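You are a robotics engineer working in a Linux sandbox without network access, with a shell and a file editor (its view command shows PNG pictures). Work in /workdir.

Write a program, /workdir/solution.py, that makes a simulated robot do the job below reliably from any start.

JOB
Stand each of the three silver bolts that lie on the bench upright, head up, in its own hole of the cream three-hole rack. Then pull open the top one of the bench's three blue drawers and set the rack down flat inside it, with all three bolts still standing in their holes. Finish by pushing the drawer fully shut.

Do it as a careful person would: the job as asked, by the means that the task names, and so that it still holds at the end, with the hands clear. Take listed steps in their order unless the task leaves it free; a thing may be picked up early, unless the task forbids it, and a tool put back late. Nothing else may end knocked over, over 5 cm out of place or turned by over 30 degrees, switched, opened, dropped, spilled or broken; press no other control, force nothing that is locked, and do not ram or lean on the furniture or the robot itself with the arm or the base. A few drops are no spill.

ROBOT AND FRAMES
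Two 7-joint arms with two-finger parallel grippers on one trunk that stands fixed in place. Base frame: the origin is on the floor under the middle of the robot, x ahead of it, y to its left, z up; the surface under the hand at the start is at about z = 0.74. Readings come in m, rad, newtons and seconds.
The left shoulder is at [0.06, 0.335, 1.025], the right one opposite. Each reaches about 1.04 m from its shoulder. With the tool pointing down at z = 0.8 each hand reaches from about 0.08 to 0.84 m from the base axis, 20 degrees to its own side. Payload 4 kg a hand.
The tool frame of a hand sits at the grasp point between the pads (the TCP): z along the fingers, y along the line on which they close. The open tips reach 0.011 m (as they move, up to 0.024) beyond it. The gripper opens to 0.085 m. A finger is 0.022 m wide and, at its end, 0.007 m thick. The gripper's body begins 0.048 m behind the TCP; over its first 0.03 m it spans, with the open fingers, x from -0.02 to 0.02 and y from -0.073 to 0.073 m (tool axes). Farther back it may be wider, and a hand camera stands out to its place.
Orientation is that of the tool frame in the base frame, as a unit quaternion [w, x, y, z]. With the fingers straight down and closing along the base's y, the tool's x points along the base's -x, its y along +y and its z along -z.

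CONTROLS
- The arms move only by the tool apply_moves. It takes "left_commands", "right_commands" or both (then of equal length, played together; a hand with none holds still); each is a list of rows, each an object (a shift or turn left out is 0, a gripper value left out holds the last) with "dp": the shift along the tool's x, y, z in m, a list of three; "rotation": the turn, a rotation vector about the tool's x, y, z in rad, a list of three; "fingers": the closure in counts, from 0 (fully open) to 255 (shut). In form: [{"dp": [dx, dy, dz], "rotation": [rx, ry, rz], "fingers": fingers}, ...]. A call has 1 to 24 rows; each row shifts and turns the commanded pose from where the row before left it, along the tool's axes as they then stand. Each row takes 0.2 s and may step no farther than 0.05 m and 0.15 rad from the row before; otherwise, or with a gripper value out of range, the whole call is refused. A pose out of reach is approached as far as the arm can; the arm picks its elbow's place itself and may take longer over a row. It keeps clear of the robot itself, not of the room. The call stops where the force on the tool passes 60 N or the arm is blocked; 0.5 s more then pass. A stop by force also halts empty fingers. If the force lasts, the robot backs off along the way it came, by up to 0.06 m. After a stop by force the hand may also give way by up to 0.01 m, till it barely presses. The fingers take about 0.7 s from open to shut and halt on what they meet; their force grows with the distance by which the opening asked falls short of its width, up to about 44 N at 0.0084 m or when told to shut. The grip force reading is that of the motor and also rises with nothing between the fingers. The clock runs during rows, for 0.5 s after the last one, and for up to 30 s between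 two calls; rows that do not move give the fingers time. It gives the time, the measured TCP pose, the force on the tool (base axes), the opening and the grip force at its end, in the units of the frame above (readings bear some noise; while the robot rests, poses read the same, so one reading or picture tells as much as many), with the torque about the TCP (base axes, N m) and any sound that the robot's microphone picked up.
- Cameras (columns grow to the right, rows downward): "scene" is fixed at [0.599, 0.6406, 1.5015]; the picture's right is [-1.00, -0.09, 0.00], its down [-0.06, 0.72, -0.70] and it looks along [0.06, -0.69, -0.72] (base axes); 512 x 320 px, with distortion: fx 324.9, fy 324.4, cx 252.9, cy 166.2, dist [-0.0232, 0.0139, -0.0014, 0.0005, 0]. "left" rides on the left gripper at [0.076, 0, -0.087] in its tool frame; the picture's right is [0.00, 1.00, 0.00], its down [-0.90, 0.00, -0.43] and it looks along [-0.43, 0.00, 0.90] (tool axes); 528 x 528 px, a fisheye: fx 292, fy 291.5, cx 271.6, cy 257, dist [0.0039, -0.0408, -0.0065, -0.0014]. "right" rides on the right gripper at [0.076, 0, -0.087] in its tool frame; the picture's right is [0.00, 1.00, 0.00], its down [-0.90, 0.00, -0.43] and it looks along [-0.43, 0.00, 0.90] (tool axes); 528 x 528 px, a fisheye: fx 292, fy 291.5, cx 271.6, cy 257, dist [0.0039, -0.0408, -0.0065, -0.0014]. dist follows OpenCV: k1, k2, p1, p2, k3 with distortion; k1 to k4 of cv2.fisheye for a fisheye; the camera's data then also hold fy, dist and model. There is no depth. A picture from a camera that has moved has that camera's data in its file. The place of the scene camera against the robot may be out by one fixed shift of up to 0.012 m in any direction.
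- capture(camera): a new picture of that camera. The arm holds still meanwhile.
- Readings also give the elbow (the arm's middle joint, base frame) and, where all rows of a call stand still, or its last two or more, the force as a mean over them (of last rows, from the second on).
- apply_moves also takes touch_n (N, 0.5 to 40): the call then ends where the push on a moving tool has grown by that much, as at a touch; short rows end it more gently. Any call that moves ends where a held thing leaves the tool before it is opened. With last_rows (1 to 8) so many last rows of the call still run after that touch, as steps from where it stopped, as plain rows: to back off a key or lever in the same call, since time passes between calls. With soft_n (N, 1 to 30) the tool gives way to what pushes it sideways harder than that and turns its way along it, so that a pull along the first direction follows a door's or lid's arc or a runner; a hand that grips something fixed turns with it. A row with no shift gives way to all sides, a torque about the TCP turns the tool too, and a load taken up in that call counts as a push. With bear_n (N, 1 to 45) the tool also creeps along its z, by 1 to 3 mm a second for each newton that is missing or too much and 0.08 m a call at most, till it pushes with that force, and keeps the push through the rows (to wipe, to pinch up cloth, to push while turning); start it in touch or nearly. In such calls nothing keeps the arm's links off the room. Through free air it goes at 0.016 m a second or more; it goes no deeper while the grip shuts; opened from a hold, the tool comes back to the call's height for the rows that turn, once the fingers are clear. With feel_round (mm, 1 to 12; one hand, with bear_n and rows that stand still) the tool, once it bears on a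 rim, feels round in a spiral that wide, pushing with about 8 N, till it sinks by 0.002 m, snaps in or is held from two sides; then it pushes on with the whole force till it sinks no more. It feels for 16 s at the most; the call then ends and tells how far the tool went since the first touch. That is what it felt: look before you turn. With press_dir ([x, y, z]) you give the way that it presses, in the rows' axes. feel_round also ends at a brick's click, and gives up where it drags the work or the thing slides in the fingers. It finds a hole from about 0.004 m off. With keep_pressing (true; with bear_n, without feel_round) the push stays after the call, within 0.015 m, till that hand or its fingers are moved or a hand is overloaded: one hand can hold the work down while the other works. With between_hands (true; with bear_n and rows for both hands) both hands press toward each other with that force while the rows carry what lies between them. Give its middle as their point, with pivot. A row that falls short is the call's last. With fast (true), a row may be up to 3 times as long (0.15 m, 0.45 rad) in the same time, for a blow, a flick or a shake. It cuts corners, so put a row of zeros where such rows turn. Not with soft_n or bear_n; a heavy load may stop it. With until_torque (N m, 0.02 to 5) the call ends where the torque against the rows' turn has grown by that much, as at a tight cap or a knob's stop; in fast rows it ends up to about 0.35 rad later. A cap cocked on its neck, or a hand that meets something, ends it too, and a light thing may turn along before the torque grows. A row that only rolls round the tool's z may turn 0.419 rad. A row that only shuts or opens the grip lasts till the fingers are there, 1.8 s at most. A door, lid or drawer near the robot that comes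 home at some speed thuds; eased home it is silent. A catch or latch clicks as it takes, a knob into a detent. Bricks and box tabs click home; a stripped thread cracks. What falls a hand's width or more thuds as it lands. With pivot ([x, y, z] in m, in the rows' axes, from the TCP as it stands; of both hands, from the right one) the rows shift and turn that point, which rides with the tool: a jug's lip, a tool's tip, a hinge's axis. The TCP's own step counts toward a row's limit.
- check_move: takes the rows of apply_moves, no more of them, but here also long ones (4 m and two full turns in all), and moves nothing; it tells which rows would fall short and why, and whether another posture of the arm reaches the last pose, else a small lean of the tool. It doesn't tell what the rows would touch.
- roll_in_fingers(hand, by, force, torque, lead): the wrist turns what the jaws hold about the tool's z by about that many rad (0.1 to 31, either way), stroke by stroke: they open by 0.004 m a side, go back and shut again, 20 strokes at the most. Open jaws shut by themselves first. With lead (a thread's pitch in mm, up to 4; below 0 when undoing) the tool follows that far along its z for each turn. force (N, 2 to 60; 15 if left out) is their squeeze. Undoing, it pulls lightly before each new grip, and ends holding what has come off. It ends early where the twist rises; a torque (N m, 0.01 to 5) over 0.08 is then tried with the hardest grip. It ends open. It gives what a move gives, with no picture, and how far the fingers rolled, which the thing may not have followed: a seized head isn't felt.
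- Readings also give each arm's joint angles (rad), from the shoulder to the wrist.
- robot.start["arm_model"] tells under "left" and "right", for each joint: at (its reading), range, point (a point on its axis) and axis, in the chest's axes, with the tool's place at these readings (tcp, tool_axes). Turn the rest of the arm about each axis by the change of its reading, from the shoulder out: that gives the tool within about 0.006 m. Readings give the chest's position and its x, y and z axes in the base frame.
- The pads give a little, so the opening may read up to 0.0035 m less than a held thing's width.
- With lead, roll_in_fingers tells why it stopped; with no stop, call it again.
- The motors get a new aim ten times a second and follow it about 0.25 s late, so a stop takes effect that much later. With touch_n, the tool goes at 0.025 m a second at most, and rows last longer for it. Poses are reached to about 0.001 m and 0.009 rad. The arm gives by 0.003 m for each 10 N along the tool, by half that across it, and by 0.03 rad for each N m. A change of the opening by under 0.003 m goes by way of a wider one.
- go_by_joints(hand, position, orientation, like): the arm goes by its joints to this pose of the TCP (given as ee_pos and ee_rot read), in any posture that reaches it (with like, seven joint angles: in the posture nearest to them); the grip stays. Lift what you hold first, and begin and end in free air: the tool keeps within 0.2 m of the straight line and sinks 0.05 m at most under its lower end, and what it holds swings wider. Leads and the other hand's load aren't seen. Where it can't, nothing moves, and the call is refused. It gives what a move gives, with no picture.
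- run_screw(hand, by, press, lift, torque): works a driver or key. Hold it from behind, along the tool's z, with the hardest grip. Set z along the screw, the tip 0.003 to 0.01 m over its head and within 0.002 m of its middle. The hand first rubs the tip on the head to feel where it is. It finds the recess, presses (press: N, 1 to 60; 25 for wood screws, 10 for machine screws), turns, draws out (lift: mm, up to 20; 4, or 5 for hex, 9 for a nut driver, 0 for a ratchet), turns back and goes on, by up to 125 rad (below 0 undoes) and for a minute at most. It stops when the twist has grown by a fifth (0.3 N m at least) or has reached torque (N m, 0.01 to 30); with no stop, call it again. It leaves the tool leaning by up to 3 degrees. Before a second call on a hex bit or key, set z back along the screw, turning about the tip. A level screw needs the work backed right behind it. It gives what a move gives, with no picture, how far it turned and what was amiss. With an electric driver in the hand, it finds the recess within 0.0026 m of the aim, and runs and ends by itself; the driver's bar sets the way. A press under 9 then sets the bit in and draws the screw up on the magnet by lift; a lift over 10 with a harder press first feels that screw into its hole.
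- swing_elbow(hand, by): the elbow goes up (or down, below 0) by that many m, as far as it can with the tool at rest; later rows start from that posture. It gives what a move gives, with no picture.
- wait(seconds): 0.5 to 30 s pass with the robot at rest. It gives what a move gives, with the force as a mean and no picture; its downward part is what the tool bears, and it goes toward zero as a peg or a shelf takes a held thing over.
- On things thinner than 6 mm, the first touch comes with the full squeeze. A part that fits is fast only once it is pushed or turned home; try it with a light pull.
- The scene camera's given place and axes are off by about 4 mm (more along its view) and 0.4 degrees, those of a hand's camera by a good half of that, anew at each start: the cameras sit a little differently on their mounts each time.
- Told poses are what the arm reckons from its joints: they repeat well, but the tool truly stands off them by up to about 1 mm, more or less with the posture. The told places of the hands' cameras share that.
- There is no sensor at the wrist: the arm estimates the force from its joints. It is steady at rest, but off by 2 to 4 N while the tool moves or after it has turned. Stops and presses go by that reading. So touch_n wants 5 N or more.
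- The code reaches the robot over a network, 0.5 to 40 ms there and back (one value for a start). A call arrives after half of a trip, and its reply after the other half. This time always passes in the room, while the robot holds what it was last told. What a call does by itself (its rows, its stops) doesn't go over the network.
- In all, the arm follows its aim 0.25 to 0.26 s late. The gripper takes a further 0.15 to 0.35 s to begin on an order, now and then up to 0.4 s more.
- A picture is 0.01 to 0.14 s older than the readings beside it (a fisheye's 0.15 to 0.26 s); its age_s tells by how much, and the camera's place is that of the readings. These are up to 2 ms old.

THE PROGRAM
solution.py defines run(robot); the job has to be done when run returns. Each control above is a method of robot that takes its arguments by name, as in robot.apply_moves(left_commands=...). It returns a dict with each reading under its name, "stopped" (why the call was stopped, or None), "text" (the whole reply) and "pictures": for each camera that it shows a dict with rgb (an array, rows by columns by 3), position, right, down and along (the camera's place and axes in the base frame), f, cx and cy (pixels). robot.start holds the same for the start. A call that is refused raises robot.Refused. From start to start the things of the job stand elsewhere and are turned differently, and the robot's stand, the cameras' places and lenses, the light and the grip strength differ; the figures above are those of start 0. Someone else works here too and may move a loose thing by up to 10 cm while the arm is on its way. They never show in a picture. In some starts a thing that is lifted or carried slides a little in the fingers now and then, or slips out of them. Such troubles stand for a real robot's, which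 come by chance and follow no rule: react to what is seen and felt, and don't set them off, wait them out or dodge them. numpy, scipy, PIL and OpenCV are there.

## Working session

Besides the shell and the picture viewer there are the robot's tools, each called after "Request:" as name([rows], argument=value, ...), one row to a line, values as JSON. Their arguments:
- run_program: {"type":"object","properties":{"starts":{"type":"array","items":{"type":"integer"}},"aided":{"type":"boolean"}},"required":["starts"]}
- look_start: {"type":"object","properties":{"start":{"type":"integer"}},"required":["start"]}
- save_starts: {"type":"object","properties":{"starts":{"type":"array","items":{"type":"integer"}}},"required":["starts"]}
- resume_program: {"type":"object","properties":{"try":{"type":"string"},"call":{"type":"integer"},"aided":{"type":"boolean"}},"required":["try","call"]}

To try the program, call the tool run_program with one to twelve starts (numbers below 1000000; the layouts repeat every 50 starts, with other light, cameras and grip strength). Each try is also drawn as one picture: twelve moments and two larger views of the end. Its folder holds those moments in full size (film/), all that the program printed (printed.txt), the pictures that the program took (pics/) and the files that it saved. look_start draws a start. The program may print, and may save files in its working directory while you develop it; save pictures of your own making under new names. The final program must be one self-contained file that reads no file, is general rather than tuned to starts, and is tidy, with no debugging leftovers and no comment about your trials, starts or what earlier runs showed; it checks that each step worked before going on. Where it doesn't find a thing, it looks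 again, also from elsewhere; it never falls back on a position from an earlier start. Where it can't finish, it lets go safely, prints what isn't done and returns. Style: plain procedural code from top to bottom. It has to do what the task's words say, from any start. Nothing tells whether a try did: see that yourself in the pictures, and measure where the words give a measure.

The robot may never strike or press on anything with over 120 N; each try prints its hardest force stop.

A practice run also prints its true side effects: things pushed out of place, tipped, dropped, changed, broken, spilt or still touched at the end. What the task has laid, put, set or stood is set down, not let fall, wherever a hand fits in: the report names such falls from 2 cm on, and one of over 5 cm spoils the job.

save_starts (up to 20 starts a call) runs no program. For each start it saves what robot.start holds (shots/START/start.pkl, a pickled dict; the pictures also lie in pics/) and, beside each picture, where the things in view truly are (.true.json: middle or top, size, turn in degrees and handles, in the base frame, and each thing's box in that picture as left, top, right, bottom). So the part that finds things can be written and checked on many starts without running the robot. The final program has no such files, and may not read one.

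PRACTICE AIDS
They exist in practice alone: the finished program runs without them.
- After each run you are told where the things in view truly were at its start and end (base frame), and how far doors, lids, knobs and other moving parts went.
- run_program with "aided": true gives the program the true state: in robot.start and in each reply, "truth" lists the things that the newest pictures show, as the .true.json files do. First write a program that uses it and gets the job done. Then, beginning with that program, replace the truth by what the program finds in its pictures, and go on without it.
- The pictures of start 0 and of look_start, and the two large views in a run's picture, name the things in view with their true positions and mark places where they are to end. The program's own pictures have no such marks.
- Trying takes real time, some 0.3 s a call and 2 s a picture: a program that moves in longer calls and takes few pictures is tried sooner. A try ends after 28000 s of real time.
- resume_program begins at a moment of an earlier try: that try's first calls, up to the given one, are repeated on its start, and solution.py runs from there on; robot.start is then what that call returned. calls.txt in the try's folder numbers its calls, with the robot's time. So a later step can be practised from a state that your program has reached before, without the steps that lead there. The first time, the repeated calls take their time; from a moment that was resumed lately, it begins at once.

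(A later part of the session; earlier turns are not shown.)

```bash
cd /workdir && cat src/h_task.py
```

```text
# ---------------------------------------------------------------- looking around

def bench_point(w, x, y):
    return to_base(w.bench, (x, y, BENCH_Z))


def search_views(w):
    """Views of the surroundings from one place after another."""
    for heading, hand in itertools.product((0.0, -0.7, 0.7, -1.3, 1.3), HANDS):
        if abs(heading) < 1 or (heading > 0) == (hand == "left"):
            target = shoulder(w, hand) * (1, 1, 0) + turn(UP * heading) @ (0.8, 0, BENCH_Z)
            yield [look_at(w, hand, target, 0.55, 0.75), picture(w, "scene")]


def find_workplace(w):
    """Find the rack and, below it, the top drawer's handle, which fixes the bench's frame."""
    for hand in HANDS:
        calibrate(w, make_view(w, hand, w.now["pictures"][hand]))
    first = [make_view(w, camera, shot) for camera, shot in w.now["pictures"].items()]
    for views in itertools.chain([first], search_views(w)):
        if w.rack is None:
            w.rack = find_rack(views, (0.6, 0, BENCH_Z), 1.0)
        if w.rack is not None:
            w.bench = spot_drawer(views, w.rack)
        if w.bench is not None:
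            w.bench = look_at_handle(w)
        if w.bench is not None:
            return
    raise RuntimeError("the rack was not found" if w.rack is None else "the drawer was not found")


def look_at_handle(w):
    """The place of the top handle, from in front of it, or None."""
    handle = to_base(w.bench, (-w.pulled, 0, HANDLE_Z))
    hand = hands_by_distance(w, handle)[0]
    for distance, slope in ((0.3, 0.8), (0.38, 0.7)):
        view = look_at(w, hand, handle, distance, slope, w.bench[3])
        place = fit_drawer(view, np.r_[handle[:2], 0, w.bench[3]], w.pulled < 0.01)
        if place is not None:
            return place
    return None


def empty_holes(w):
    return [hole for hole in range(3) if not w.filled[hole]]


def see_rack(w, view, half=0.25):
    """Update the rack's place from a view; tells whether it shows the rack."""
    fit = fit_rack(view, w.rack, empty_holes(w))
    place = fit[0] if fit and fit[1] > 0.8 else find_rack([view], w.rack, half, empty_holes(w))
    if place is not None:
        w.rack = np.r_[place[:3], w.rack[3] + wrap(place[3] - w.rack[3], np.pi)]
    return place is not None


def inspect_rack(w, hand):
    """Look at the rack from above, to learn where it is and which holes have a bolt. Returns the view."""
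    seen, unsure = None, {0, 1, 2}
    for distance in (0.25, 0.3, 0.45, 0.25):
        view = look_at(w, hand, w.rack, distance)
        if see_rack(w, view, 0.4):
            seen = view
            for hole, filled in enumerate(standing_bolts(view, w.rack)):
                if filled is not None:
                    w.filled[hole] = filled
                    unsure.discard(hole)
        else:
            see_rack(w, picture(w, "scene"), 0.6)
        if not unsure:
            break
        hand = hands_by_distance(w, w.rack)[0]
    if seen is None:
        raise RuntimeError("the rack is no longer to be seen standing flat")
    return seen


def survey_bolts(w, view, least):
    """Find the bolts that lie about: in the given view, where they last lay, then all along the bench."""
    stations = [bolt[:3] for bolt in w.bolts] + sorted(
        (bench_point(w, 0.16, y) for y in span(0.75, 0.25)),
        key=lambda point: np.linalg.norm(point[:2]) + np.linalg.norm(point - w.rack[:3]))
    w.bolts = []
    while True:
        for bolt in find_bolts(w, view, view.eye, 0.33, least):
            if all(np.linalg.norm(bolt[:2] - other[:2]) > 0.012 for other in w.bolts + w.not_bolts):
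                w.bolts.append(next((sure for sure in w.sure_bolts if np.linalg.norm(bolt[:2] - sure[:2]) < 0.012), bolt))
        stations = [point for point in stations
                    if min(np.linalg.norm(point - shoulder(w, hand)) for hand in HANDS) < 1.1
                    and all(np.linalg.norm(point - bolt[:3]) > 0.012 for bolt in w.bolts)]
        if len(w.bolts) >= len(empty_holes(w)) or not stations:
            return
        point = stations.pop(0)
        view = look_at(w, hands_by_distance(w, point)[0], point, 0.3)


# ---------------------------------------------------------------- picking up and setting down

def grip_pose(point, heading, pitch, lowest, width):
    """The pose whose axis passes through a point while the fingers, shut to a width, come down to a height."""
    pose = np.r_[point, heading, pitch, 0]
    height = lowest + tip_reach(width) * np.cos(pitch) + 0.011 * abs(np.sin(pitch))
    return backed(pose, (height - point[2]) / np.cos(pitch))


def load_balls(place, shape, grip):
    """Balls given in a thing's frame, as they ride in the frame of the tool that grips it."""
    return np.c_[(to_base(place, shape[:, :3]) - grip[:3]) @ axes_of(grip), shape[:, 3]]


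def carried_to(grip, place, new_place):
    """The pose of a hand that gripped a thing at one place when the thing stands at another."""
    return np.r_[to_base(new_place, to_local(place, grip[:3])), grip[3] + new_place[3] - place[3], grip[4:]]


def take(w, hand, grip, width):
    """Come down on a thing and grip it. If that fails, let go and rise again."""
    opening, above = w.now[hand + "_opening"], hand_pose(w, hand)
    if move_exactly(w, hand, shifted(grip, UP * max(above[2] - grip[2] - 0.03, 0.025))):
        for _ in range(2):
            if not is_at(w, hand, grip, 0.002):
                move(w, hand, [grip], touch_n=7)
        if is_at(w, hand, grip, 0.003):
            set_fingers(w, hand, 0)
            if holds(w, hand, width):
                return True
    set_fingers(w, hand, opening)
    move(w, hand, [shifted(hand_pose(w, hand), UP * (above[2] - hand_pose(w, hand)[2]))])
    return False


def set_down(w, hand, pose, opening, rise):
    """Lower what the hand holds until it rests, near a pose below the hand; then let go and rise."""
    move(w, hand, [shifted(pose, UP * min(0.02, hand_pose(w, hand)[2] - pose[2]))], 0.025)
    for force in (7, 10, 14):
        if hand_pose(w, hand)[2] > pose[2] + 0.001:
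            move(w, hand, [shifted(pose, -0.004 * UP)], 0.004, touch_n=force)
    set_fingers(w, hand, opening)
    move(w, hand, [shifted(hand_pose(w, hand), UP * rise)], 0.03)


def plan_transfer(w, place, shape, grips, targets, rise):
    """Choose among grips (hand, pose, opening) and the places that targets(hand, pose) offers.

    Returns the hand, its grip, the opening, the new place and the hand's whole way, or None.
    """
    boxes = obstacles(w, place)
    for hand, grip, opening in grips:
        if fresh_start(w, hand, [shifted(grip, UP * rise), grip]) is None:
            continue
        fingers, load, trials = hand_balls(opening), load_balls(place, shape, grip), 0
        for target in targets(hand, grip):
            drop = carried_to(grip, place, target)
            lifted, over, away = shifted(grip, UP * 0.03), shifted(drop, UP * 0.03), shifted(drop, UP * rise)
            if (not in_reach(w, hand, drop, away) or clearance(boxes, fingers, [drop]) < 0.0005
                    or clearance(boxes, fingers[fingers[:, 2] < -0.04], [drop, away]) < 0.012):
                continue
            for way in routes(w, hand, lifted, over, np.vstack([fingers, load]), boxes):
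                poses = [shifted(grip, UP * rise), grip, *way, drop, away]
                if fresh_start(w, hand, poses) is not None:
                    return hand, grip, opening, target, poses
            trials += 1
            if trials == 4:
                break
    return None


def carry(w, hand, place, shape, target, opening, rise):
    """Carry a thing just gripped to a new place, level all the way. Tells whether it got there."""
    grip, width = hand_pose(w, hand), w.now[hand + "_opening"]
    drop = carried_to(grip, place, target)
    balls = np.vstack([hand_balls(opening), load_balls(place, shape, grip)])
    way = move(w, hand, [shifted(grip, UP * 0.03)], 0.015) and holds(w, hand, width) and best_route(
        w, hand, [shifted(drop, UP * 0.03), drop], balls, obstacles(w, place), 0.03)
    if not way:
        set_down(w, hand, grip, opening, rise)
        return False
    if move(w, hand, way, 0.03) and holds(w, hand, width):
        set_down(w, hand, drop, opening, rise)
        return True
    if holds(w, hand, width):
        back = best_route(w, hand, [shifted(grip, UP * 0.03), grip], balls, obstacles(w, place), 0.0)
        if not (back and move(w, hand, back, 0.03)):
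            raise RuntimeError("the arm got stuck while carrying")
        set_down(w, hand, grip, opening, rise)
    else:
        set_fingers(w, hand, opening)
        move(w, hand, [shifted(hand_pose(w, hand), UP * 0.05)])
    return False


def free_places(w, place, shape, yaws, margin):
    """Places on the front strip of the bench where a thing would lie clear of all else."""
    boxes = obstacles(w, place)
    boxes = boxes[boxes[:, 2] > BENCH_Z]
    middle = to_local(w.bench, place[:3])[1]
    for x, y, yaw in itertools.product(np.arange(0.09, 0.25, 0.025), middle + span(0.5, 0.05), yaws):
        spot = np.r_[to_base(w.bench, (x, y, place[2])), yaw]
        points = to_base(spot, shape[:, :3])
        if (abs(y) < 0.5 and to_local(w.bench, points)[:, 0].min() > BENCH_EDGE + 0.015
                and gap_to(boxes, np.c_[points, shape[:, 3]]) > margin):
            yield spot


# ---------------------------------------------------------------- the rack

def rack_shape():
    plate = grid(span(0.12, 0.02), span(0.04, 0.02), 0.005).reshape(-1, 3)
    return np.vstack([np.c_[plate, np.full(len(plate), 0.005)], [(x, 0, 0.045, 0.022) for x in HOLES_X]])


def rack_grips(w, steepest, hole=1):
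    """Grips on one of the rack's bosses, the most upright first."""
    boxes, boss = np.vstack([obstacles(w, w.rack), *rack_blocks(w)]), to_base(w.rack, (HOLES_X[hole], 0, 0.025))
    for pitch in np.arange(0.0, steepest, 0.13):
        for off, hand in itertools.product((0, 0.35, -0.35, 0.7, -0.7, 1.1, -1.1), hands_by_distance(w, boss)):
            grip = grip_pose(boss, outward(w, hand, boss) + off, pitch, w.rack[2] + 0.011, 2 * BOSS_RADIUS)
            above = shifted(grip, UP * RACK_RISE)
            if (in_reach(w, hand, grip, above)
                    and clearance(boxes, hand_balls(RACK_OPENING), path_through([above, grip], 0.02)) > 0.002):
                yield hand, grip, RACK_OPENING


def grip_rack(w, hand, poses, opening):
    """Grip the rack at the second of the poses, unless a last look from the first shows that it has been moved."""
    planned = w.rack
    return (approach(w, hand, poses, opening) and see_rack(w, picture(w, hand))
            and np.linalg.norm(w.rack[:2] - planned[:2]) < 0.012 and abs(w.rack[3] - planned[3]) < 0.1
            and take(w, hand, carried_to(poses[1], planned, w.rack), 2 * BOSS_RADIUS))


def move_rack(w, plan):
    hand, _, opening, target, poses = plan
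    if grip_rack(w, hand, poses, opening) and carry(w, hand, w.rack, rack_shape(), target, opening, RACK_RISE):
        w.rack = target


def drag_rack(w):
    """Take a rack that is too far off to be lifted by whichever boss is in reach, and slide it nearer."""
    boxes = obstacles(w, w.rack)
    boxes = boxes[boxes[:, 2] > BENCH_Z]
    grips = [grip for hole in (1, 0, 2) for grip in itertools.islice(rack_grips(w, 1.35, hole), 8)]
    for length, off, (hand, grip, opening) in itertools.product(
            (0.1, 0.06, 0.03), sorted(span(1.2, 0.3), key=abs), grips):
        shift = turn(UP * (outward(w, hand, grip) + off)) @ (-length, 0, 0)
        poses = [shifted(grip, UP * RACK_RISE), grip, shifted(grip, shift)]
        load = load_balls(w.rack, rack_shape(), grip)
        if (to_local(w.bench, w.rack[:3] + shift)[0] > BENCH_EDGE + 0.06
                and clearance(boxes, load, path_through(poses[1:], 0.01)) >= min(clearance(boxes, load, [grip]), 0.005)
                and clearance(boxes, hand_balls(opening), poses) > 0.002 and fresh_start(w, hand, poses) is not None):
            if grip_rack(w, hand, poses, opening):
                move(w, hand, [shifted(hand_pose(w, hand), shift + 0.001 * UP)], 0.01)
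                set_fingers(w, hand, opening)
                move(w, hand, [shifted(hand_pose(w, hand), UP * RACK_RISE)], 0.03)
                w.rack = shifted(w.rack, shift)
            return
    raise RuntimeError("the rack is out of reach")


def bring_rack_nearer(w, worker):
    """Move the rack along the bench to a free place in easy reach of a hand."""
    def cost(spot):
        reach = np.linalg.norm((hole_tops(spot) - shoulder(w, worker))[:, :2], axis=1).max()
        return (abs(reach - 0.74) + 0.2 * np.linalg.norm(spot[:2] - w.rack[:2]) + 0.02 * abs(spot[3] - w.rack[3])
                + 0.03 * abs(np.cos(spot[3] - outward(w, worker, spot))))

    spots = sorted(free_places(w, w.rack, rack_shape(), w.rack[3] + span(1.6, 0.4), 0.04), key=cost)
    spots = [spot for spot in spots if np.linalg.norm((spot - w.rack) * (1, 1, 0, 0.1)) > 0.03][:40]
    plan = plan_transfer(w, w.rack, rack_shape(), rack_grips(w, 1.2), lambda hand, grip: spots, RACK_RISE)
    if plan is None:
        drag_rack(w)
    else:
        move_rack(w, plan)


# ---------------------------------------------------------------- the bolts

def bolt_shape():
    return np.array([(x, 0, 0, 0.0055) for x in (-0.024, -0.012, 0, 0.012)] + [(0.023, 0, 0, 0.0085)])


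def bolt_grip(bolt, x, heading, pitch, width=SHANK_WIDTH):
    """The grip on a lying bolt at a point of its axis, with the finger tips just off the ground."""
    point = to_base(bolt, (x, 0, x * bolt[4]))
    return grip_pose(point, heading, pitch, point[2] - 0.0052 - 0.07 * x, width)


def shank_grips(w, hand, bolt, boxes):
    """Grips under a bolt's head, with the camera on the head's side, that are in reach and have room."""
    for opening, pitch in itertools.product((0.032, 0.02), (-0.19, -0.1, -0.29, -0.39)):
        grip = bolt_grip(bolt, 0.005, bolt[3], pitch)
        if (abs(bolt[4] - 0.07) < 0.02 and in_reach(w, hand, grip, shifted(grip, UP * BOLT_RISE))
                and clearance(boxes, hand_balls(opening), [grip]) > 0.001):
            yield grip, opening


def bolt_in_hand(bolt, grip):
    """A lying bolt as (x, z, pitch) in the gripping hand: its tip, and the pitch that stands it upright."""
    tip = (to_base(bolt, (-BOLT_HALF, 0, -BOLT_HALF * bolt[4])) - grip[:3]) @ axes_of(grip)
    return np.array([tip[0], tip[2], np.pi / 2 + grip[4] - bolt[4]])


def held_balls(held, opening):
    """The hand's balls together with those of the bolt that it holds."""
    lengths, radii = bolt_shape()[:, 0] + BOLT_HALF, bolt_shape()[:, 3]
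    bolt = np.c_[held[0] + lengths * np.sin(held[2]), 0 * lengths, held[1] - lengths * np.cos(held[2]), radii]
    return np.vstack([hand_balls(opening), bolt])


def tip_at(point, heading, pitch, held):
    """The pose that brings a held bolt's tip to a point."""
    pose = np.r_[point, heading, pitch, 0]
    return shifted(pose, -axes_of(pose) @ (held[0], 0, held[1]))


def insertion_poses(w, hole, heading, held):
    """The poses to look at a hole, to hold the tip just over it, to sink the bolt in, and to leave."""
    top, back = hole_tops(w.rack)[hole], turn(UP * heading) @ (-1, 0, 0)
    touch = tip_at(top, heading, held[2], held)
    lowest = touch[2] - tip_reach(SHANK_WIDTH) * abs(np.cos(held[2])) - 0.011 * np.sin(held[2])
    sunk = shifted(touch, -UP * min(lowest - top[2] - 0.003, BOSS_TOP - PLATE[2] - 0.002))
    return [tip_at(top + 0.1 * back + 0.03 * UP, heading, 0.8, held), shifted(touch, 0.006 * UP), sunk,
            shifted(sunk, 0.02 * back + 0.045 * UP)]


def insertions(w, hand, hole, held):
    """The headings from which a hand has reach and room to stand a held bolt in a hole, with the poses."""
    boxes, balls = obstacles(w), hand_balls(RELEASE_OPENING)
    for off in sorted(span(1.4, 0.2), key=abs):
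        poses = insertion_poses(w, hole, outward(w, hand, hole_tops(w.rack)[hole]) + off, held)
        if (in_reach(w, hand, *poses) and clearance(boxes, balls, poses) > 0.001
                and clearance(boxes, balls[balls[:, 2] < -0.04], poses) > 0.004
                and clearance(boxes, held_balls(held, SHANK_WIDTH), path_through(poses[:2], 0.01)) > 0.003):
            yield poses


def next_hole(w, hand):
    """The farthest empty hole, so that no standing bolt comes to be under the hand."""
    return max(empty_holes(w), key=lambda hole: np.linalg.norm(hole_tops(w.rack)[hole] - shoulder(w, hand)))


def grip_bolt(w, hand, bolt, poses, opening, width):
    """Grip a bolt at the second of the poses, if a close look shows it lying as was thought."""
    grip, planned = poses[1], bolt.copy()
    look = np.r_[bolt[:2], BENCH_Z + 0.11, grip[3], np.clip(grip[4], 0, 0.5), 0]
    look = eased(w, hand, shifted(look, turn(UP * grip[3]) @ (-0.06, 0, 0)))
    if not (approach(w, hand, [look, *poses], opening) or travel(w, hand, [look])):
        return False
    seen = find_bolts(w, picture(w, hand), bolt, 0.06, 0.7)
    seen = [other for other in seen if np.linalg.norm(other[:2] - bolt[:2]) < 0.015]
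    if not seen:
        w.not_bolts.append(planned)
        return False
    bolt[:] = min(seen, key=lambda other: np.linalg.norm(other[:2] - bolt[:2]))
    grip = carried_to(grip, planned, bolt)
    if abs(wrap(bolt[3] - planned[3])) > 0.2 or clearance(obstacles(w, bolt), hand_balls(opening), [grip]) < 0:
        w.sure_bolts.insert(0, bolt)
        return False
    w.sure_bolts = []
    return travel(w, hand, [shifted(grip, UP * BOLT_RISE), grip, *poses[2:]]) and take(w, hand, grip, width)


def stand_bolt(w, hand, bolt, grip, opening):
    """Pick a bolt up by its shank, turn it upright and stand it in the next hole."""
    if not grip_bolt(w, hand, bolt, [shifted(grip, UP * BOLT_RISE), grip], opening, SHANK_WIDTH):
        return
    grip = hand_pose(w, hand)
    held, hole = bolt_in_hand(bolt, grip), next_hole(w, hand)
    balls = held_balls(held, SHANK_WIDTH)
    w.bolts = [other for other in w.bolts if other is not bolt]
    move(w, hand, [shifted(grip, UP * 0.03)], 0.02)
    for _ in range(5):
        if not holds(w, hand, SHANK_WIDTH):
            break
        poses = go_to_hole(w, hand, hole, held, balls)
        if poses is None:
            continue
        view, planned = picture(w, hand), poses[1]
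        held = see_held_bolt(view, held)
        if not see_rack(w, view):
            see_rack(w, picture(w, "scene"), 0.4)
            continue
        _, over, sunk, away = insertion_poses(w, hole, planned[3], held)
        if np.linalg.norm(over[:3] - planned[:3]) > 0.012 or abs(over[4] - planned[4]) > 0.08:
            continue
        if not move(w, hand, [shifted(over, UP * 0.02)]) or not move_exactly(w, hand, over):
            continue
        move(w, hand, [sunk], 0.002, touch_n=6)
        if hand_pose(w, hand)[2] < sunk[2] + 0.006:
            set_fingers(w, hand, RELEASE_OPENING)
            move(w, hand, [away], 0.02)
            w.filled[hole] = True
            return
        move(w, hand, [shifted(over, UP * 0.02)], 0.02)
    if holds(w, hand, SHANK_WIDTH):
        poses = [shifted(grip, UP * 0.04), grip]
        way = best_route(w, hand, poses, balls, obstacles(w), 0.05)
        if not (way and move(w, hand, way) or change_posture(w, hand, poses)) and holds(w, hand, SHANK_WIDTH):
            raise RuntimeError("the arm got stuck with a bolt")
        set_down(w, hand, grip, opening, BOLT_RISE)


def go_to_hole(w, hand, hole, held, balls):
    """Carry a held bolt, low over the bench if the arm allows, to where it faces a hole. Gives the poses there."""
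    options = list(insertions(w, hand, hole, held))
    for poses in options:
        way = best_route(w, hand, poses, balls, obstacles(w), 0.15)
        if way:
            return poses if move(w, hand, way) else None
    for poses in options:
        if fresh_start(w, hand, poses) is not None:
            return poses if change_posture(w, hand, poses) else None
    return None


def fetch_bolt(w, bolt):
    """Lay a bolt that cannot be taken by its shank as it lies somewhere better. Tells whether there is a way."""
    boxes = obstacles(w, bolt)

    def grips():
        for x, skew, pitch, quarter, hand in itertools.product(
                (0, 0.007, -0.01, -0.02), (0, 0.2, -0.2, 0.4, -0.4), np.arange(0, 1.05, 0.17), (0, 2, 1, 3),
                hands_by_distance(w, bolt)):
            width, opening = (2 * BOLT_HALF, 0.078) if quarter % 2 else (SHANK_WIDTH, 0.024 + 0.03 * abs(skew))
            grip = bolt_grip(bolt, x, bolt[3] + quarter * np.pi / 2 + skew, pitch, width)
            grip = shifted(grip, turn(UP * grip[3]) @ (0.006 * np.sin(pitch), 0, 0))
            if (not (quarter % 2 and (x or abs(skew) > 0.3)) and in_reach(w, hand, grip)
                    and clearance(boxes, hand_balls(opening), [grip]) > 0.001):
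                yield hand, grip, opening

    def targets(hand, grip):
        spots = sorted(free_places(w, bolt, bolt_shape(), [w.bench[3]], 0.06),
                       key=lambda spot: abs(np.linalg.norm((spot[:3] - shoulder(w, hand))[:2]) - 0.58)
                       + 0.3 * np.linalg.norm(spot[:2] - bolt[:2]))
        for spot, off in itertools.product(spots[:20], (0, 0.5, -0.5, 1.0, -1.0)):
            spot = lying(w, spot, bolt[3] + outward(w, hand, spot) + off - grip[3])
            if any(next(shank_grips(w, either, spot, boxes), None) for either in HANDS):
                yield spot

    plan = plan_transfer(w, bolt, bolt_shape(), grips(), targets, BOLT_RISE)
    if plan is None:
        return False
    hand, grip, opening, target, poses = plan
    if (grip_bolt(w, hand, bolt, poses, opening, 2 * BOLT_HALF if opening > 2 * BOLT_HALF else SHANK_WIDTH)
            and carry(w, hand, bolt, bolt_shape(), target, opening, BOLT_RISE)):
        bolt[:] = target
    return True


def work_on_a_bolt(w):
    """Do the next thing that brings a bolt nearer to its hole. Returns the hand that should look at the result."""
    pairs = sorted(itertools.product(HANDS, w.bolts), key=lambda pair: sum(
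        np.linalg.norm(place[:3] - shoulder(w, pair[0])) for place in (pair[1], w.rack)))
    picks = [(hand, bolt, grip, opening) for hand, bolt in pairs
             for grip, opening in shank_grips(w, hand, bolt, obstacles(w, bolt))]
    able = []
    for hand, bolt, grip, opening in picks:
        if fresh_start(w, hand, [shifted(grip, UP * BOLT_RISE), grip]) is not None:
            able.append(hand)
            options = insertions(w, hand, next_hole(w, hand), bolt_in_hand(bolt, grip))
            if any(fresh_start(w, hand, poses) is not None for poses in options):
                stand_bolt(w, hand, bolt, grip, opening)
                return hand
    if able:
        bring_rack_nearer(w, able[0])
        return able[0]
    if not any(fetch_bolt(w, bolt) for bolt in w.bolts):
        bring_rack_nearer(w, pairs[0][0])
    return pairs[0][0]


def fill_rack(w):
    """Stand bolts in the rack until a look at it shows one in each hole."""
    hand = hands_by_distance(w, w.rack)[0]
    for _ in range(16):
        view = inspect_rack(w, hand)
        if all(w.filled):
            w.bolts = []
            return
        survey_bolts(w, view, 0.83)
        if not w.bolts:
            w.not_bolts = w.not_bolts[1:]
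            survey_bolts(w, view, 0.5)
        if not w.bolts:
            raise RuntimeError("a bolt was not found")
        hand = work_on_a_bolt(w)
    raise RuntimeError("the bolts would not go into their holes")


# ---------------------------------------------------------------- the drawer

def slid(w, pulled):
    """The state of things with the drawer, and the rack if it is inside, pulled out by another length."""
    shift = turn(UP * w.bench[3]) @ (w.pulled - pulled, 0, 0) * (w.rack[2] < BENCH_Z)
    return SimpleNamespace(**{**vars(w), "pulled": pulled, "rack": shifted(w.rack, shift)})


def handle_grips(w, goal):
    """Hands and poses (before, at the handle, at its goal, after) to slide the drawer to a goal."""
    handle, shift = to_base(w.bench, (-w.pulled, 0, HANDLE_Z)), turn(UP * w.bench[3]) @ (w.pulled - goal, 0, 0)
    here, there, balls = obstacles(w), obstacles(slid(w, goal)), hand_balls(HANDLE_OPENING)
    for pitch, lean, hand, side in itertools.product(
            (0, 0.3, -0.3, 0.55, -0.55), (0.9, 0.75, 1.05, 1.2, 0.6), hands_by_distance(w, handle), (1, -1)):
        grip = backed(np.r_[handle, w.bench[3] + side * np.pi / 2, pitch, -side * lean], 0.006)
        poses = [backed(grip, 0.06), grip, shifted(grip, shift), backed(shifted(grip, shift), 0.045)]
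        body = balls[balls[:, 2] < -0.02]
        if (min(clearance(here, balls, poses[:2]), clearance(there, balls, poses[2:])) > 0.003
                and min(clearance(here, body, poses[:2]), clearance(there, body, poses[2:])) > 0.008
                and fresh_start(w, hand, [*poses, shifted(poses[3], UP * 0.06)]) is not None):
            yield hand, poses


def slide_drawer(w, goal):
    """Take the handle and slide the drawer toward a goal, or as far toward it as one grip allows."""
    for stop in (goal, (goal + w.pulled) / 2, (goal + 3 * w.pulled) / 4):
        choice = next(handle_grips(w, stop), None)
        if choice:
            break
    else:
        raise RuntimeError("the drawer's handle is out of reach")
    hand, (before, grip, _, after) = choice
    inward = turn(UP * w.bench[3])[:, 0]
    if not approach(w, hand, [*choice[1], shifted(after, UP * 0.06)], HANDLE_OPENING):
        return
    move(w, hand, [backed(grip, 0.03)])
    move(w, hand, [grip], touch_n=9)
    if is_at(w, hand, grip) and set_fingers(w, hand, 0) and holds(w, hand, HANDLE_WIDTH):
        start, distance = hand_pose(w, hand), w.pulled - max(stop, min(w.pulled, 0.02))
        if move(w, hand, [shifted(start, inward * distance)], 0.018) and stop == 0:
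            move(w, hand, [shifted(hand_pose(w, hand), inward * 0.028)], 0.0015, touch_n=14)
        vars(w).update(vars(slid(w, w.pulled - (hand_pose(w, hand) - start)[:3] @ inward)))
    set_fingers(w, hand, HANDLE_OPENING)
    move(w, hand, [backed(hand_pose(w, hand), 0.045)], 0.02)


def open_drawer(w):
    for _ in range(5):
        slide_drawer(w, DRAWER_PULL)
        if w.pulled > DRAWER_PULL - 0.015:
            return
    raise RuntimeError("the drawer would not open")


def shut_drawer(w):
    for _ in range(5):
        slide_drawer(w, 0)
        if w.pulled < 0.01:
            handle = look_at_handle(w)
            if handle is not None:
                w.pulled = max(w.pulled, -to_local(w.bench, handle[:3])[0] - 0.001)
            if w.pulled < 0.002:
                return
    raise RuntimeError("the drawer would not shut")


def drawer_places(w):
    """Places for the rack in the open part of the drawer, the roomiest first."""
    near, far = FRONT_BACK - w.pulled, BENCH_EDGE
    places = []
    for x, y, yaw in itertools.product((near + far) / 2 + span(0.05, 0.025), span(0.06, 0.03), span(np.pi, np.pi / 12)[1:]):
        corners = to_base(np.r_[x, y, 0, yaw], grid((-PLATE[0], PLATE[0]), (-PLATE[1], PLATE[1]), 0)).reshape(4, 3)
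        room = min(corners[:, 0].min() - near, far - corners[:, 0].max(), DRAWER_HALF - np.abs(corners[:, 1]).max())
        if room > 0.028:
            places.append((room - 0.1 * abs(y), np.r_[to_base(w.bench, (x, y, DRAWER_FLOOR)), w.bench[3] + yaw]))
    return [place for _, place in sorted(places, key=lambda entry: -entry[0])]


def stow_rack(w):
    """Set the rack down in the open drawer and see that its bolts still stand."""
    places = drawer_places(w)

    def targets(hand, grip):
        return [place for place in places
                if abs(wrap(grip[3] + place[3] - w.rack[3] - outward(w, hand, place))) < 1.6]

    hand = hands_by_distance(w, w.rack)[0]
    for _ in range(8):
        plan = plan_transfer(w, w.rack, rack_shape(), rack_grips(w, 0.8), targets, RACK_RISE)
        if plan is None:
            bring_rack_nearer(w, hand)
        else:
            hand = plan[0]
            move_rack(w, plan)
        inspect_rack(w, hand)
        if not all(w.filled):
            fill_rack(w)
        if w.rack[2] < BENCH_Z:
            return
    raise RuntimeError("the rack could not be carried to the drawer")


# ---------------------------------------------------------------- the job

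def let_go(w):
    """Set down whatever a hand still holds, as gently as can be, and take both hands away."""
    for hand in HANDS:
        if w.now[hand + "_finger_force"] > 5 and w.now[hand + "_opening"] > 0.004:
            now = hand_pose(w, hand)
            move(w, hand, [shifted(now, UP * (DRAWER_FLOOR - now[2]))], touch_n=7)
            set_fingers(w, hand, min(w.now[hand + "_opening"] + 0.02, WIDE_OPEN))
            move(w, hand, [backed(hand_pose(w, hand), 0.06)])
    for hand in HANDS:
        park(w, hand)


def run(robot):
    start = robot.start
    w = SimpleNamespace(
        robot=robot, now=dict(start), chest=np.array(start["chest position"]), parked=set(),
        arm={hand: {key: np.array(value) for key, value in start["arm_model"][hand].items()} for hand in HANDS},
        mount={}, mount_quality=dict.fromkeys(HANDS, 0.5),
        bench=None, pulled=0.0, rack=None, filled=[False] * 3, bolts=[], not_bolts=[], sure_bolts=[])
    steps = [("find the rack and the drawer", find_workplace), ("stand the bolts in the rack", fill_rack),
             ("open the top drawer", open_drawer), ("set the rack in the drawer", stow_rack),
             ("shut the drawer", shut_drawer)]
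    try:
        while steps:
            steps[0][1](w)
            print("Done:", steps.pop(0)[0])
    except (RuntimeError, robot.Refused) as trouble:
        print(f"Stopped: {trouble}. Not done: {'; '.join(name for name, _ in steps)}.")
    let_go(w)
```

```bash
cd /workdir && cat src/z_debug.py build.sh ed.py dev.py lg.sh show.py fk.sh; cat tmp/t7.py
```

```text
# ================================================================ development only
import pickle, time, sys, functools
import builtins
_LOG = open('log.txt', 'w')
def print(*a, **k):
    builtins.print(*a, **k, file=_LOG, flush=True)
    if a and str(a[0]).startswith(('Stopped', 'real')): builtins.print(*a, **k)
DBG = SimpleNamespace(n=0, truth=[], depth=0, w=None)
def _f(x):
    if isinstance(x, np.ndarray): return '[' + ' '.join('%.4g' % round(v, 4) for v in x.ravel()[:7]) + ']' if x.size <= 7 else '<%s>' % (x.shape,)
    if isinstance(x, (list, tuple)): return '(' + ' '.join(_f(v) for v in (x if len(x) <= 4 else [*x[:1], '..%d..' % len(x), *x[-2:]])) + ')'
    if isinstance(x, SimpleNamespace): return 'v%s' % getattr(x, 'n', '') if hasattr(x, 'rgb') else ''
    if isinstance(x, (float, np.floating)): return '%.4g' % x
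    if callable(x) or hasattr(x, '__next__'): return '_'
    return str(x)
def _log(name, before=False):
    f = globals()[name]
    @functools.wraps(f)
    def g(*a, **k):
        if a and isinstance(a[0], SimpleNamespace) and hasattr(a[0], 'now'): DBG.w = a[0]
        head = name + ' ' + ' '.join(_f(x) for x in a) + (' ' + str(k) if k else '')
        if before: print('%6.1f' % DBG.w.now['clock'], ' ' * DBG.depth + '>' + head)
        DBG.depth += 1; t = time.process_time()
        try: r = f(*a, **k)
        finally: DBG.depth -= 1
        extra = ''
        if name == 'move':
            w, h = a[:2]
            if r and not k: return r
            extra = ' at %s F %s q %s %s' % (_f(hand_pose(w, h)), w.now[h + '_wrist_force'], np.round(w.now[h + '_joint angles'], 2).tolist(), [l[:150] for l in w.now['text'].split('\n') if not l.startswith(('left_', 'right_', 'chest', 'clock')) and 'joints allow' not in l] + [w.now['stopped']])
        if time.process_time() - t > 2: extra += ' cpu %.1f' % (time.process_time() - t)
        print('%6.1f' % DBG.w.now['clock'], ' ' * DBG.depth + (('<' + name) if before else head), '->', _f(r), extra)
        return r
    globals()[name] = g
_make_view = make_view
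def make_view(w, camera, pic):
    DBG.w = w; v = _make_view(w, camera, pic); v.n = DBG.n; DBG.n += 1
    v.truth = DBG.truth; v.opening = w.now.get(camera + '_opening')
    fr = sys._getframe(1); v.tag = []
    while fr: v.tag.append(fr.f_code.co_name); fr = fr.f_back
    d = dict(vars(v), rgb=cv2.imencode('.png', pic['rgb'])[1], clear=np.packbits(v.clear > 0), state={k: getattr(w, k) for k in ('bench', 'pulled', 'rack', 'filled', 'bolts', 'mount')}, clock=w.now['clock'])
    pickle.dump(d, open('v%03d.pkl' % v.n, 'wb'))
    return v
def _true(view, name): return [t for t in view.truth if t['name'] == name and 'centre' in t]
_see_rack = see_rack
def see_rack(w, view, *a):
    r = _see_rack(w, view, *a)
    for t in _true(view, 'rotor rack'): print('       RACKERR v%d' % view.n, r, _f(1000 * (w.rack[:2] - t['centre'][:2])), '%.1f' % wrap(np.degrees(w.rack[3]) - t['yaw'] - 90, 180), t['tilt'], t['centre'])
    return r
_fit_drawer = fit_drawer
def fit_drawer(view, *a):
    r = _fit_drawer(view, *a)
    for t in _true(view, 'top bench drawer'):
        if r is not None: print('       DRAWERERR v%d' % view.n, _f(1000 * to_local(r, t['handles'][0])[:2]), '%.1f' % np.degrees(wrap(r[3] - bearing(-np.array(t['axis'])))), t['now'])
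    return r
_find_bolts = find_bolts
def find_bolts(w, view, around, half, least):
    r = _find_bolts(w, view, around, half, least)
    T = [np.r_[t['centre'], np.radians(t['yaw'] + 181.1)] for t in _true(view, 'bolt')]
    for b in r if T else []:
        t = min(T, key=lambda t: np.linalg.norm(t[:3] - b[:3])); d = 1000 * to_local(t, b[:3]); a = np.degrees(wrap(b[3] - t[3]))
        if half < 0.1 or abs(d).max() > 6 or abs(a) > 8: print('       BOLTERR v%d' % view.n, np.round(d, 1), '%.1f' % a, 'close' * (half < 0.1))
    return r
_standing_bolts = standing_bolts
def standing_bolts(view, rack):
    r = _standing_bolts(view, rack)
    t = [any(t['tilt'] > 70 and np.linalg.norm(t['centre'] - h) < 0.012 for t in _true(view, 'bolt')) for h in hole_tops(rack)]
    if view.truth and r != t: print('       STANDERR v%d' % view.n, r, t)
    return r
_see_held_bolt = see_held_bolt
def see_held_bolt(view, held):
    r = _see_held_bolt(view, held)
    for t in _true(view, 'bolt'):
        c = (t['centre'] - view.pose[:3]) @ axes_of(view.pose)
        if np.linalg.norm(c) < 0.045 and r is not None:
            print('       HELD v%d true' % view.n, _f(1000 * c), '%.0f' % (90 - 4 - (t['tilt'] if abs(wrap(t['yaw'] - np.degrees(view.pose[3]), 360)) > 90 else 180 - t['tilt'])), 'est', _f(1000 * (r[:2] + BOLT_HALF * np.array([np.sin(r[2]), -np.cos(r[2])]))), '%.1f' % np.degrees(r[2] - view.pose[4]))
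    return r
for _n in 'move set_fingers change_posture plan_transfer find_rack spot_drawer fit_drawer see_rack find_bolts standing_bolts see_held_bolt take park'.split(): _log(_n)
for _n in 'inspect_rack drag_rack stand_bolt fetch_bolt bring_rack_nearer move_rack slide_drawer carry survey_bolts'.split(): _log(_n, True)
_run = run
def run(robot):
    class Spy:
        start, Refused = robot.start, robot.Refused
        def __getattr__(self, name):
            def call(**k):
                if DBG.n > 55 and not getattr(DBG, 'cut', 0): DBG.cut = 1; raise RuntimeError('debug cap')
                try: r = getattr(robot, name)(**k)
                except robot.Refused as e: print('       REFUSED', name, e); raise
                DBG.truth = r.get('truth', [])
                for l in r['text'].split('\n'):
                    if any(s in l for s in ('sound', 'hear', 'thud', 'click', 'left the', 'leaves')): print('       NOTE', r.get('clock'), l[:200])
                return r
            return call
    DBG.truth = robot.start.get('truth', [])
    t = time.time(); _run(Spy()); print('real %.0f cpu %.0f' % (time.time() - t, time.process_time()))
    print('.\n' * 0, end='')
#!/bin/bash
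cd /workdir
if [ "$1" = final ]; then cat src/[a-y]_*.py > solution.py; else cat src/[a-z]_*.py > solution.py; fi
python3 -m py_compile solution.py && wc -l solution.py
def edit(p,*pairs):
    p='/workdir/'+p; s=open(p).read()
    for a,b in zip(pairs[::2],pairs[1::2]):
        if isinstance(a,tuple):
            i=s.index(a[0]); j=s.index(a[1],i+1) if a[1] else len(s); s=s[:i]+b+s[j:]
        else:
            assert s.count(a)>=1,(p,a); s=s.replace(a,b)
    open(p,'w').write(s)
import sys,pickle,json,time,glob,os
for f in sorted(glob.glob('/workdir/src/[a-y]_*.py')): exec(compile(open(f).read(),f,'exec'))
if 'hand_pose' not in globals():
    def hand_pose(w,hand):
        return pose_of(w.now[hand+"_ee_pos"],Rotation.from_quat(np.roll(w.now[hand+"_ee_rot"],-1)).as_matrix())
from mont import mont
def start_truth(i):
    T={};B={}
    for c in ['scene','left','right']:
        for t in json.load(open(f'shots/{i}/pics/000_{c}.true.json'))['things']:
            T[t['name']]=t
            if t['name']=='bolt': B[tuple(t['centre'])]=np.r_[t['centre'],np.radians(t['yaw']+180)]
    d=T['top bench drawer'];r=T['rotor rack']
    return np.r_[r['centre'][:2],.74,np.radians(r['yaw']+90)],np.r_[d['handles'][0][:2],0,bearing(-np.array(d['axis']))],list(B.values())
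def start_views(i):
    s=pickle.load(open(f'shots/{i}/start.pkl','rb'))
    w=SimpleNamespace(now=s,mount={},mount_quality={h:.5 for h in HANDS})
    for h in HANDS: calibrate(w,make_view(w,h,s['pictures'][h]))
    return w,[make_view(w,c,p) for c,p in s['pictures'].items()]
def file_view(w,f,opening=0.0853):
    from cam import load
    p=load(f); c=f[:-4].split('_')[-1]
    if c in HANDS:
        A=np.array([p['right'],p['down'],p['along']]).T@np.array([[0,1,0],[-.903,0,-.43],[-.43,0,.903]])
        w.now[c+'_ee_pos']=p['position']-A@[.076,0,-.087]; w.now[c+'_ee_rot']=np.roll(Rotation.from_matrix(A).as_quat(),1); w.now[c+'_opening']=opening
    return make_view(w,c,p)
def load_view(f):
    d=pickle.load(open(f,'rb')); d['rgb']=cv2.imdecode(d['rgb'],1).astype(np.float32)
    d['clear']=np.unpackbits(d['clear'])[:d['rgb'].shape[0]*d['rgb'].shape[1]].reshape(d['rgb'].shape[:2]).astype(np.float32)
    v=SimpleNamespace(**d); v.w=SimpleNamespace(**v.state); v.file=f
    if v.camera in HANDS and hasattr(v,'told_eye') and v.n>1:
        k=(os.path.dirname(f),v.camera)
        if k not in _M:
            v0=load_view(k[0]+'/v%03d.pkl'%HANDS.index(v.camera)); A=axes_of(v0.pose)
            w=SimpleNamespace(mount={v.camera:np.r_[(v0.told_eye-v0.pose[:3])@A,turn_between(A,v0.told_axes)]},mount_quality={v.camera:0}); calibrate(w,mounted(v0,w.mount[v.camera])); _M[k]=w.mount[v.camera]
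        v=mounted(v,_M[k])
    return v
_M={}
def all_views(pat='*',tag=None):
    for f in sorted(glob.glob(f'/workdir/runs/{pat}/v*.pkl')):
        if tag and not set(tag.split())&set(pickle.load(open(f,'rb'))['tag']): continue
        yield load_view(f)
def vid(v): a=v.file.split('/'); return '%d.%s:%d'%(int(a[-2][:3]),a[-2].split('start')[1],v.n)
def rv(run,n): r,_,s=str(run).partition('.'); return load_view(glob.glob('/workdir/runs/%03d_start%s/v%03d.pkl'%(int(r),s or '*',int(n)))[0])
def bgr(v): return np.ascontiguousarray(v.rgb[...,::-1]).astype(np.uint8)
def true_rack(v):
    for t in v.truth:
        if t['name']=='rotor rack' and 'centre' in t: return np.r_[t['centre'][:2],t['centre'][2]-.02,np.radians(t['yaw']+90)]
def true_bolts(v,lying=True):
    out=[]
    for t in v.truth:
        if t['name']=='bolt' and 'centre' in t and t['tilt']<40 and t['centre'][2]<.765: out.append(np.r_[t['centre'],np.radians(t['yaw']+180)])
    return out
#!/bin/bash
# short log of a run: lg.sh RUN START [width]
grep -v -E 'park |set_fingers|survey_bolts|<inspect|see_rack|look_again|<stand_bolt|see_held_bolt|>inspect|find_rack|find_bolts|spot_drawer|fit_drawer|plan_transfer|touch_n.: 7. -> True|<slide|Done' runs/$(printf %03d $1)_start$2/log.txt | sed -E 's/ q \[[^]]*\]//; s/ +/ /g; s/([0-9]\.[0-9]{3})[0-9]/\1/g; s/(standing_bolts v[0-9]+) \[[^]]*\]/\1/' | cut -c1-${3:-170}
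exec(open('/workdir/dev.py').read())
cols,scale=int(sys.argv[1]),float(sys.argv[2]); ims=[]
for a in sys.argv[3:]:
    r,ns=a.split(':')
    for n in ns.split(','):
        v=rv(r,n); im=bgr(v); cv2.putText(im,f'{r}:{n} {v.tag[1] if v.tag[0]=="picture" else ""}',(3,18),0,.6,(0,255,255),1); ims.append(im)
mont(ims,'tmp/m.png',cols,scale)
#!/bin/bash
(timeout 570 python3 fake.py $@ $(seq 0 2 39) > tmp/f0.txt 2>&1 &  timeout 570 python3 fake.py $@ $(seq 1 2 39) > tmp/f1.txt 2>&1; wait); cat tmp/f0.txt tmp/f1.txt | sort -n > tmp/f.txt
echo OK $(grep -c OK tmp/f.txt) bring $(grep -c bring tmp/f.txt) fetch $(grep -c fetch tmp/f.txt) off $(grep -c offbench tmp/f.txt) gbjH $(grep -c gbjH tmp/f.txt) short $(grep -c SHORT tmp/f.txt) drag $(grep -c drag tmp/f.txt); grep -v OK tmp/f.txt | head -8
import os; os.environ['OMP_NUM_THREADS']=os.environ['OPENBLAS_NUM_THREADS']='1'
exec(open('/workdir/dev.py').read())
cv2.setNumThreads(1)
from multiprocessing import Pool
def crop(v,b,name):
    P=to_base(b,grid(span(.045,.0005),span(.025,.0005),0.002)); im=np.ascontiguousarray(sample(v,v.rgb,P).transpose(1,0,2)[...,::-1]).astype(np.uint8); cv2.putText(im,name,(1,10),0,.36,(0,255,255),1)
    if '-s' in sys.argv:
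        P=to_base(b,grid(span(.055,.0005),span(.035,.0005),0.002)); s=steel_map(v.w,v,P,.0005)[0][20:-20,20:-20].T; im=np.vstack([im,np.dstack([s*255]*3).astype(np.uint8)])
    return im
def test(f):
    v=load_view(f); w=v.w; rows=[];fp=[];ims=[]; name=vid(v)
    if v.camera=='scene' or not {'grip_bolt','inspect_rack','survey_bolts'}&set(v.tag) or not v.truth or all(w.filled): return rows,fp,ims
    t=true_rack(v)
    if t is not None: w.rack=np.r_[t[:3],w.rack[3]+wrap(t[3]-w.rack[3],np.pi)]; w.filled=[any(b['name']=='bolt' and b['tilt']>70 and np.linalg.norm(b['centre']-h)<.012 for b in v.truth) for h in hole_tops(w.rack)]
    T=true_bolts(v); got=[]; close='grip_bolt' in v.tag
    for m,b in rated_bolts(w,v,v.eye,.1 if close else .33):
        t=[t for t in T if np.linalg.norm(t[:2]-b[:2])<.015]
        if t:
            t=t[0]; got.append(id(t)); d=1000*to_local(t,b[:3]); a=np.degrees(wrap(b[3]-t[3]))-1.1; e=to_local(t,v.eye)
            vis=sample(v,v.clear,to_base(t,grid(span(.04,.005),span(.015,.005),0))).mean()>.98
            if vis: rows.append([d[0],d[1],a,m,close,e[0]/e[2],e[1]/e[2]])
            if (vis and m<.85) or (m>.8 and (abs(a)>6 or abs(d[:2]).max()>6)): ims.append((m-close,crop(v,b,name+' %.2f %.0f'%(m,a)+' C'*close)))
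        else:
            fp.append(m)
            if m>.72: ims.append((1.6-m,crop(v,b,'FP '+name+' %.2f'%m)))
    for t in T:
        if id(t) not in got and np.linalg.norm(t[:2]-v.eye[:2])<(.07 if close else .22) and sample(v,v.clear,to_base(t,grid(span(.035,.005),span(.01,.005),0))).mean()>.98: ims.append((-2,crop(v,t,'MISS '+name)))
    return rows,fp,ims
fs=[f for p in sys.argv[1:] for f in sorted(glob.glob(f'/workdir/runs/{p}/v*.pkl'))]
out=Pool(2).map(test,fs,4); R,fp,ims=[sum((o[k] for o in out),[]) for k in range(3)]
R=np.array(R); print(len(R),'flips',(abs(R[:,2])>10).sum(),'bad',len(ims),'fp',np.round(sorted(fp)[-8:],2)); print('match',np.percentile(R[:,3],[0,2,10,50]).round(2),'close',np.percentile(R[R[:,4]>0,3],[0,10,50]).round(2)); R=R[abs(R[:,2])<10]
for k,j in((0,5),(1,6),(2,6)): c=np.polyfit(R[:,j],R[:,k],1); print(k,np.round(c,2),np.std(R[:,k]-np.polyval(c,R[:,j])).round(2),'close max',abs(R[R[:,4]>0,k]).max().round(1))
if ims: mont([i for _,i in sorted(ims,key=lambda e:e[0])[:21 if '-s' in sys.argv else 35]],'tmp/m.png',7,1)
```

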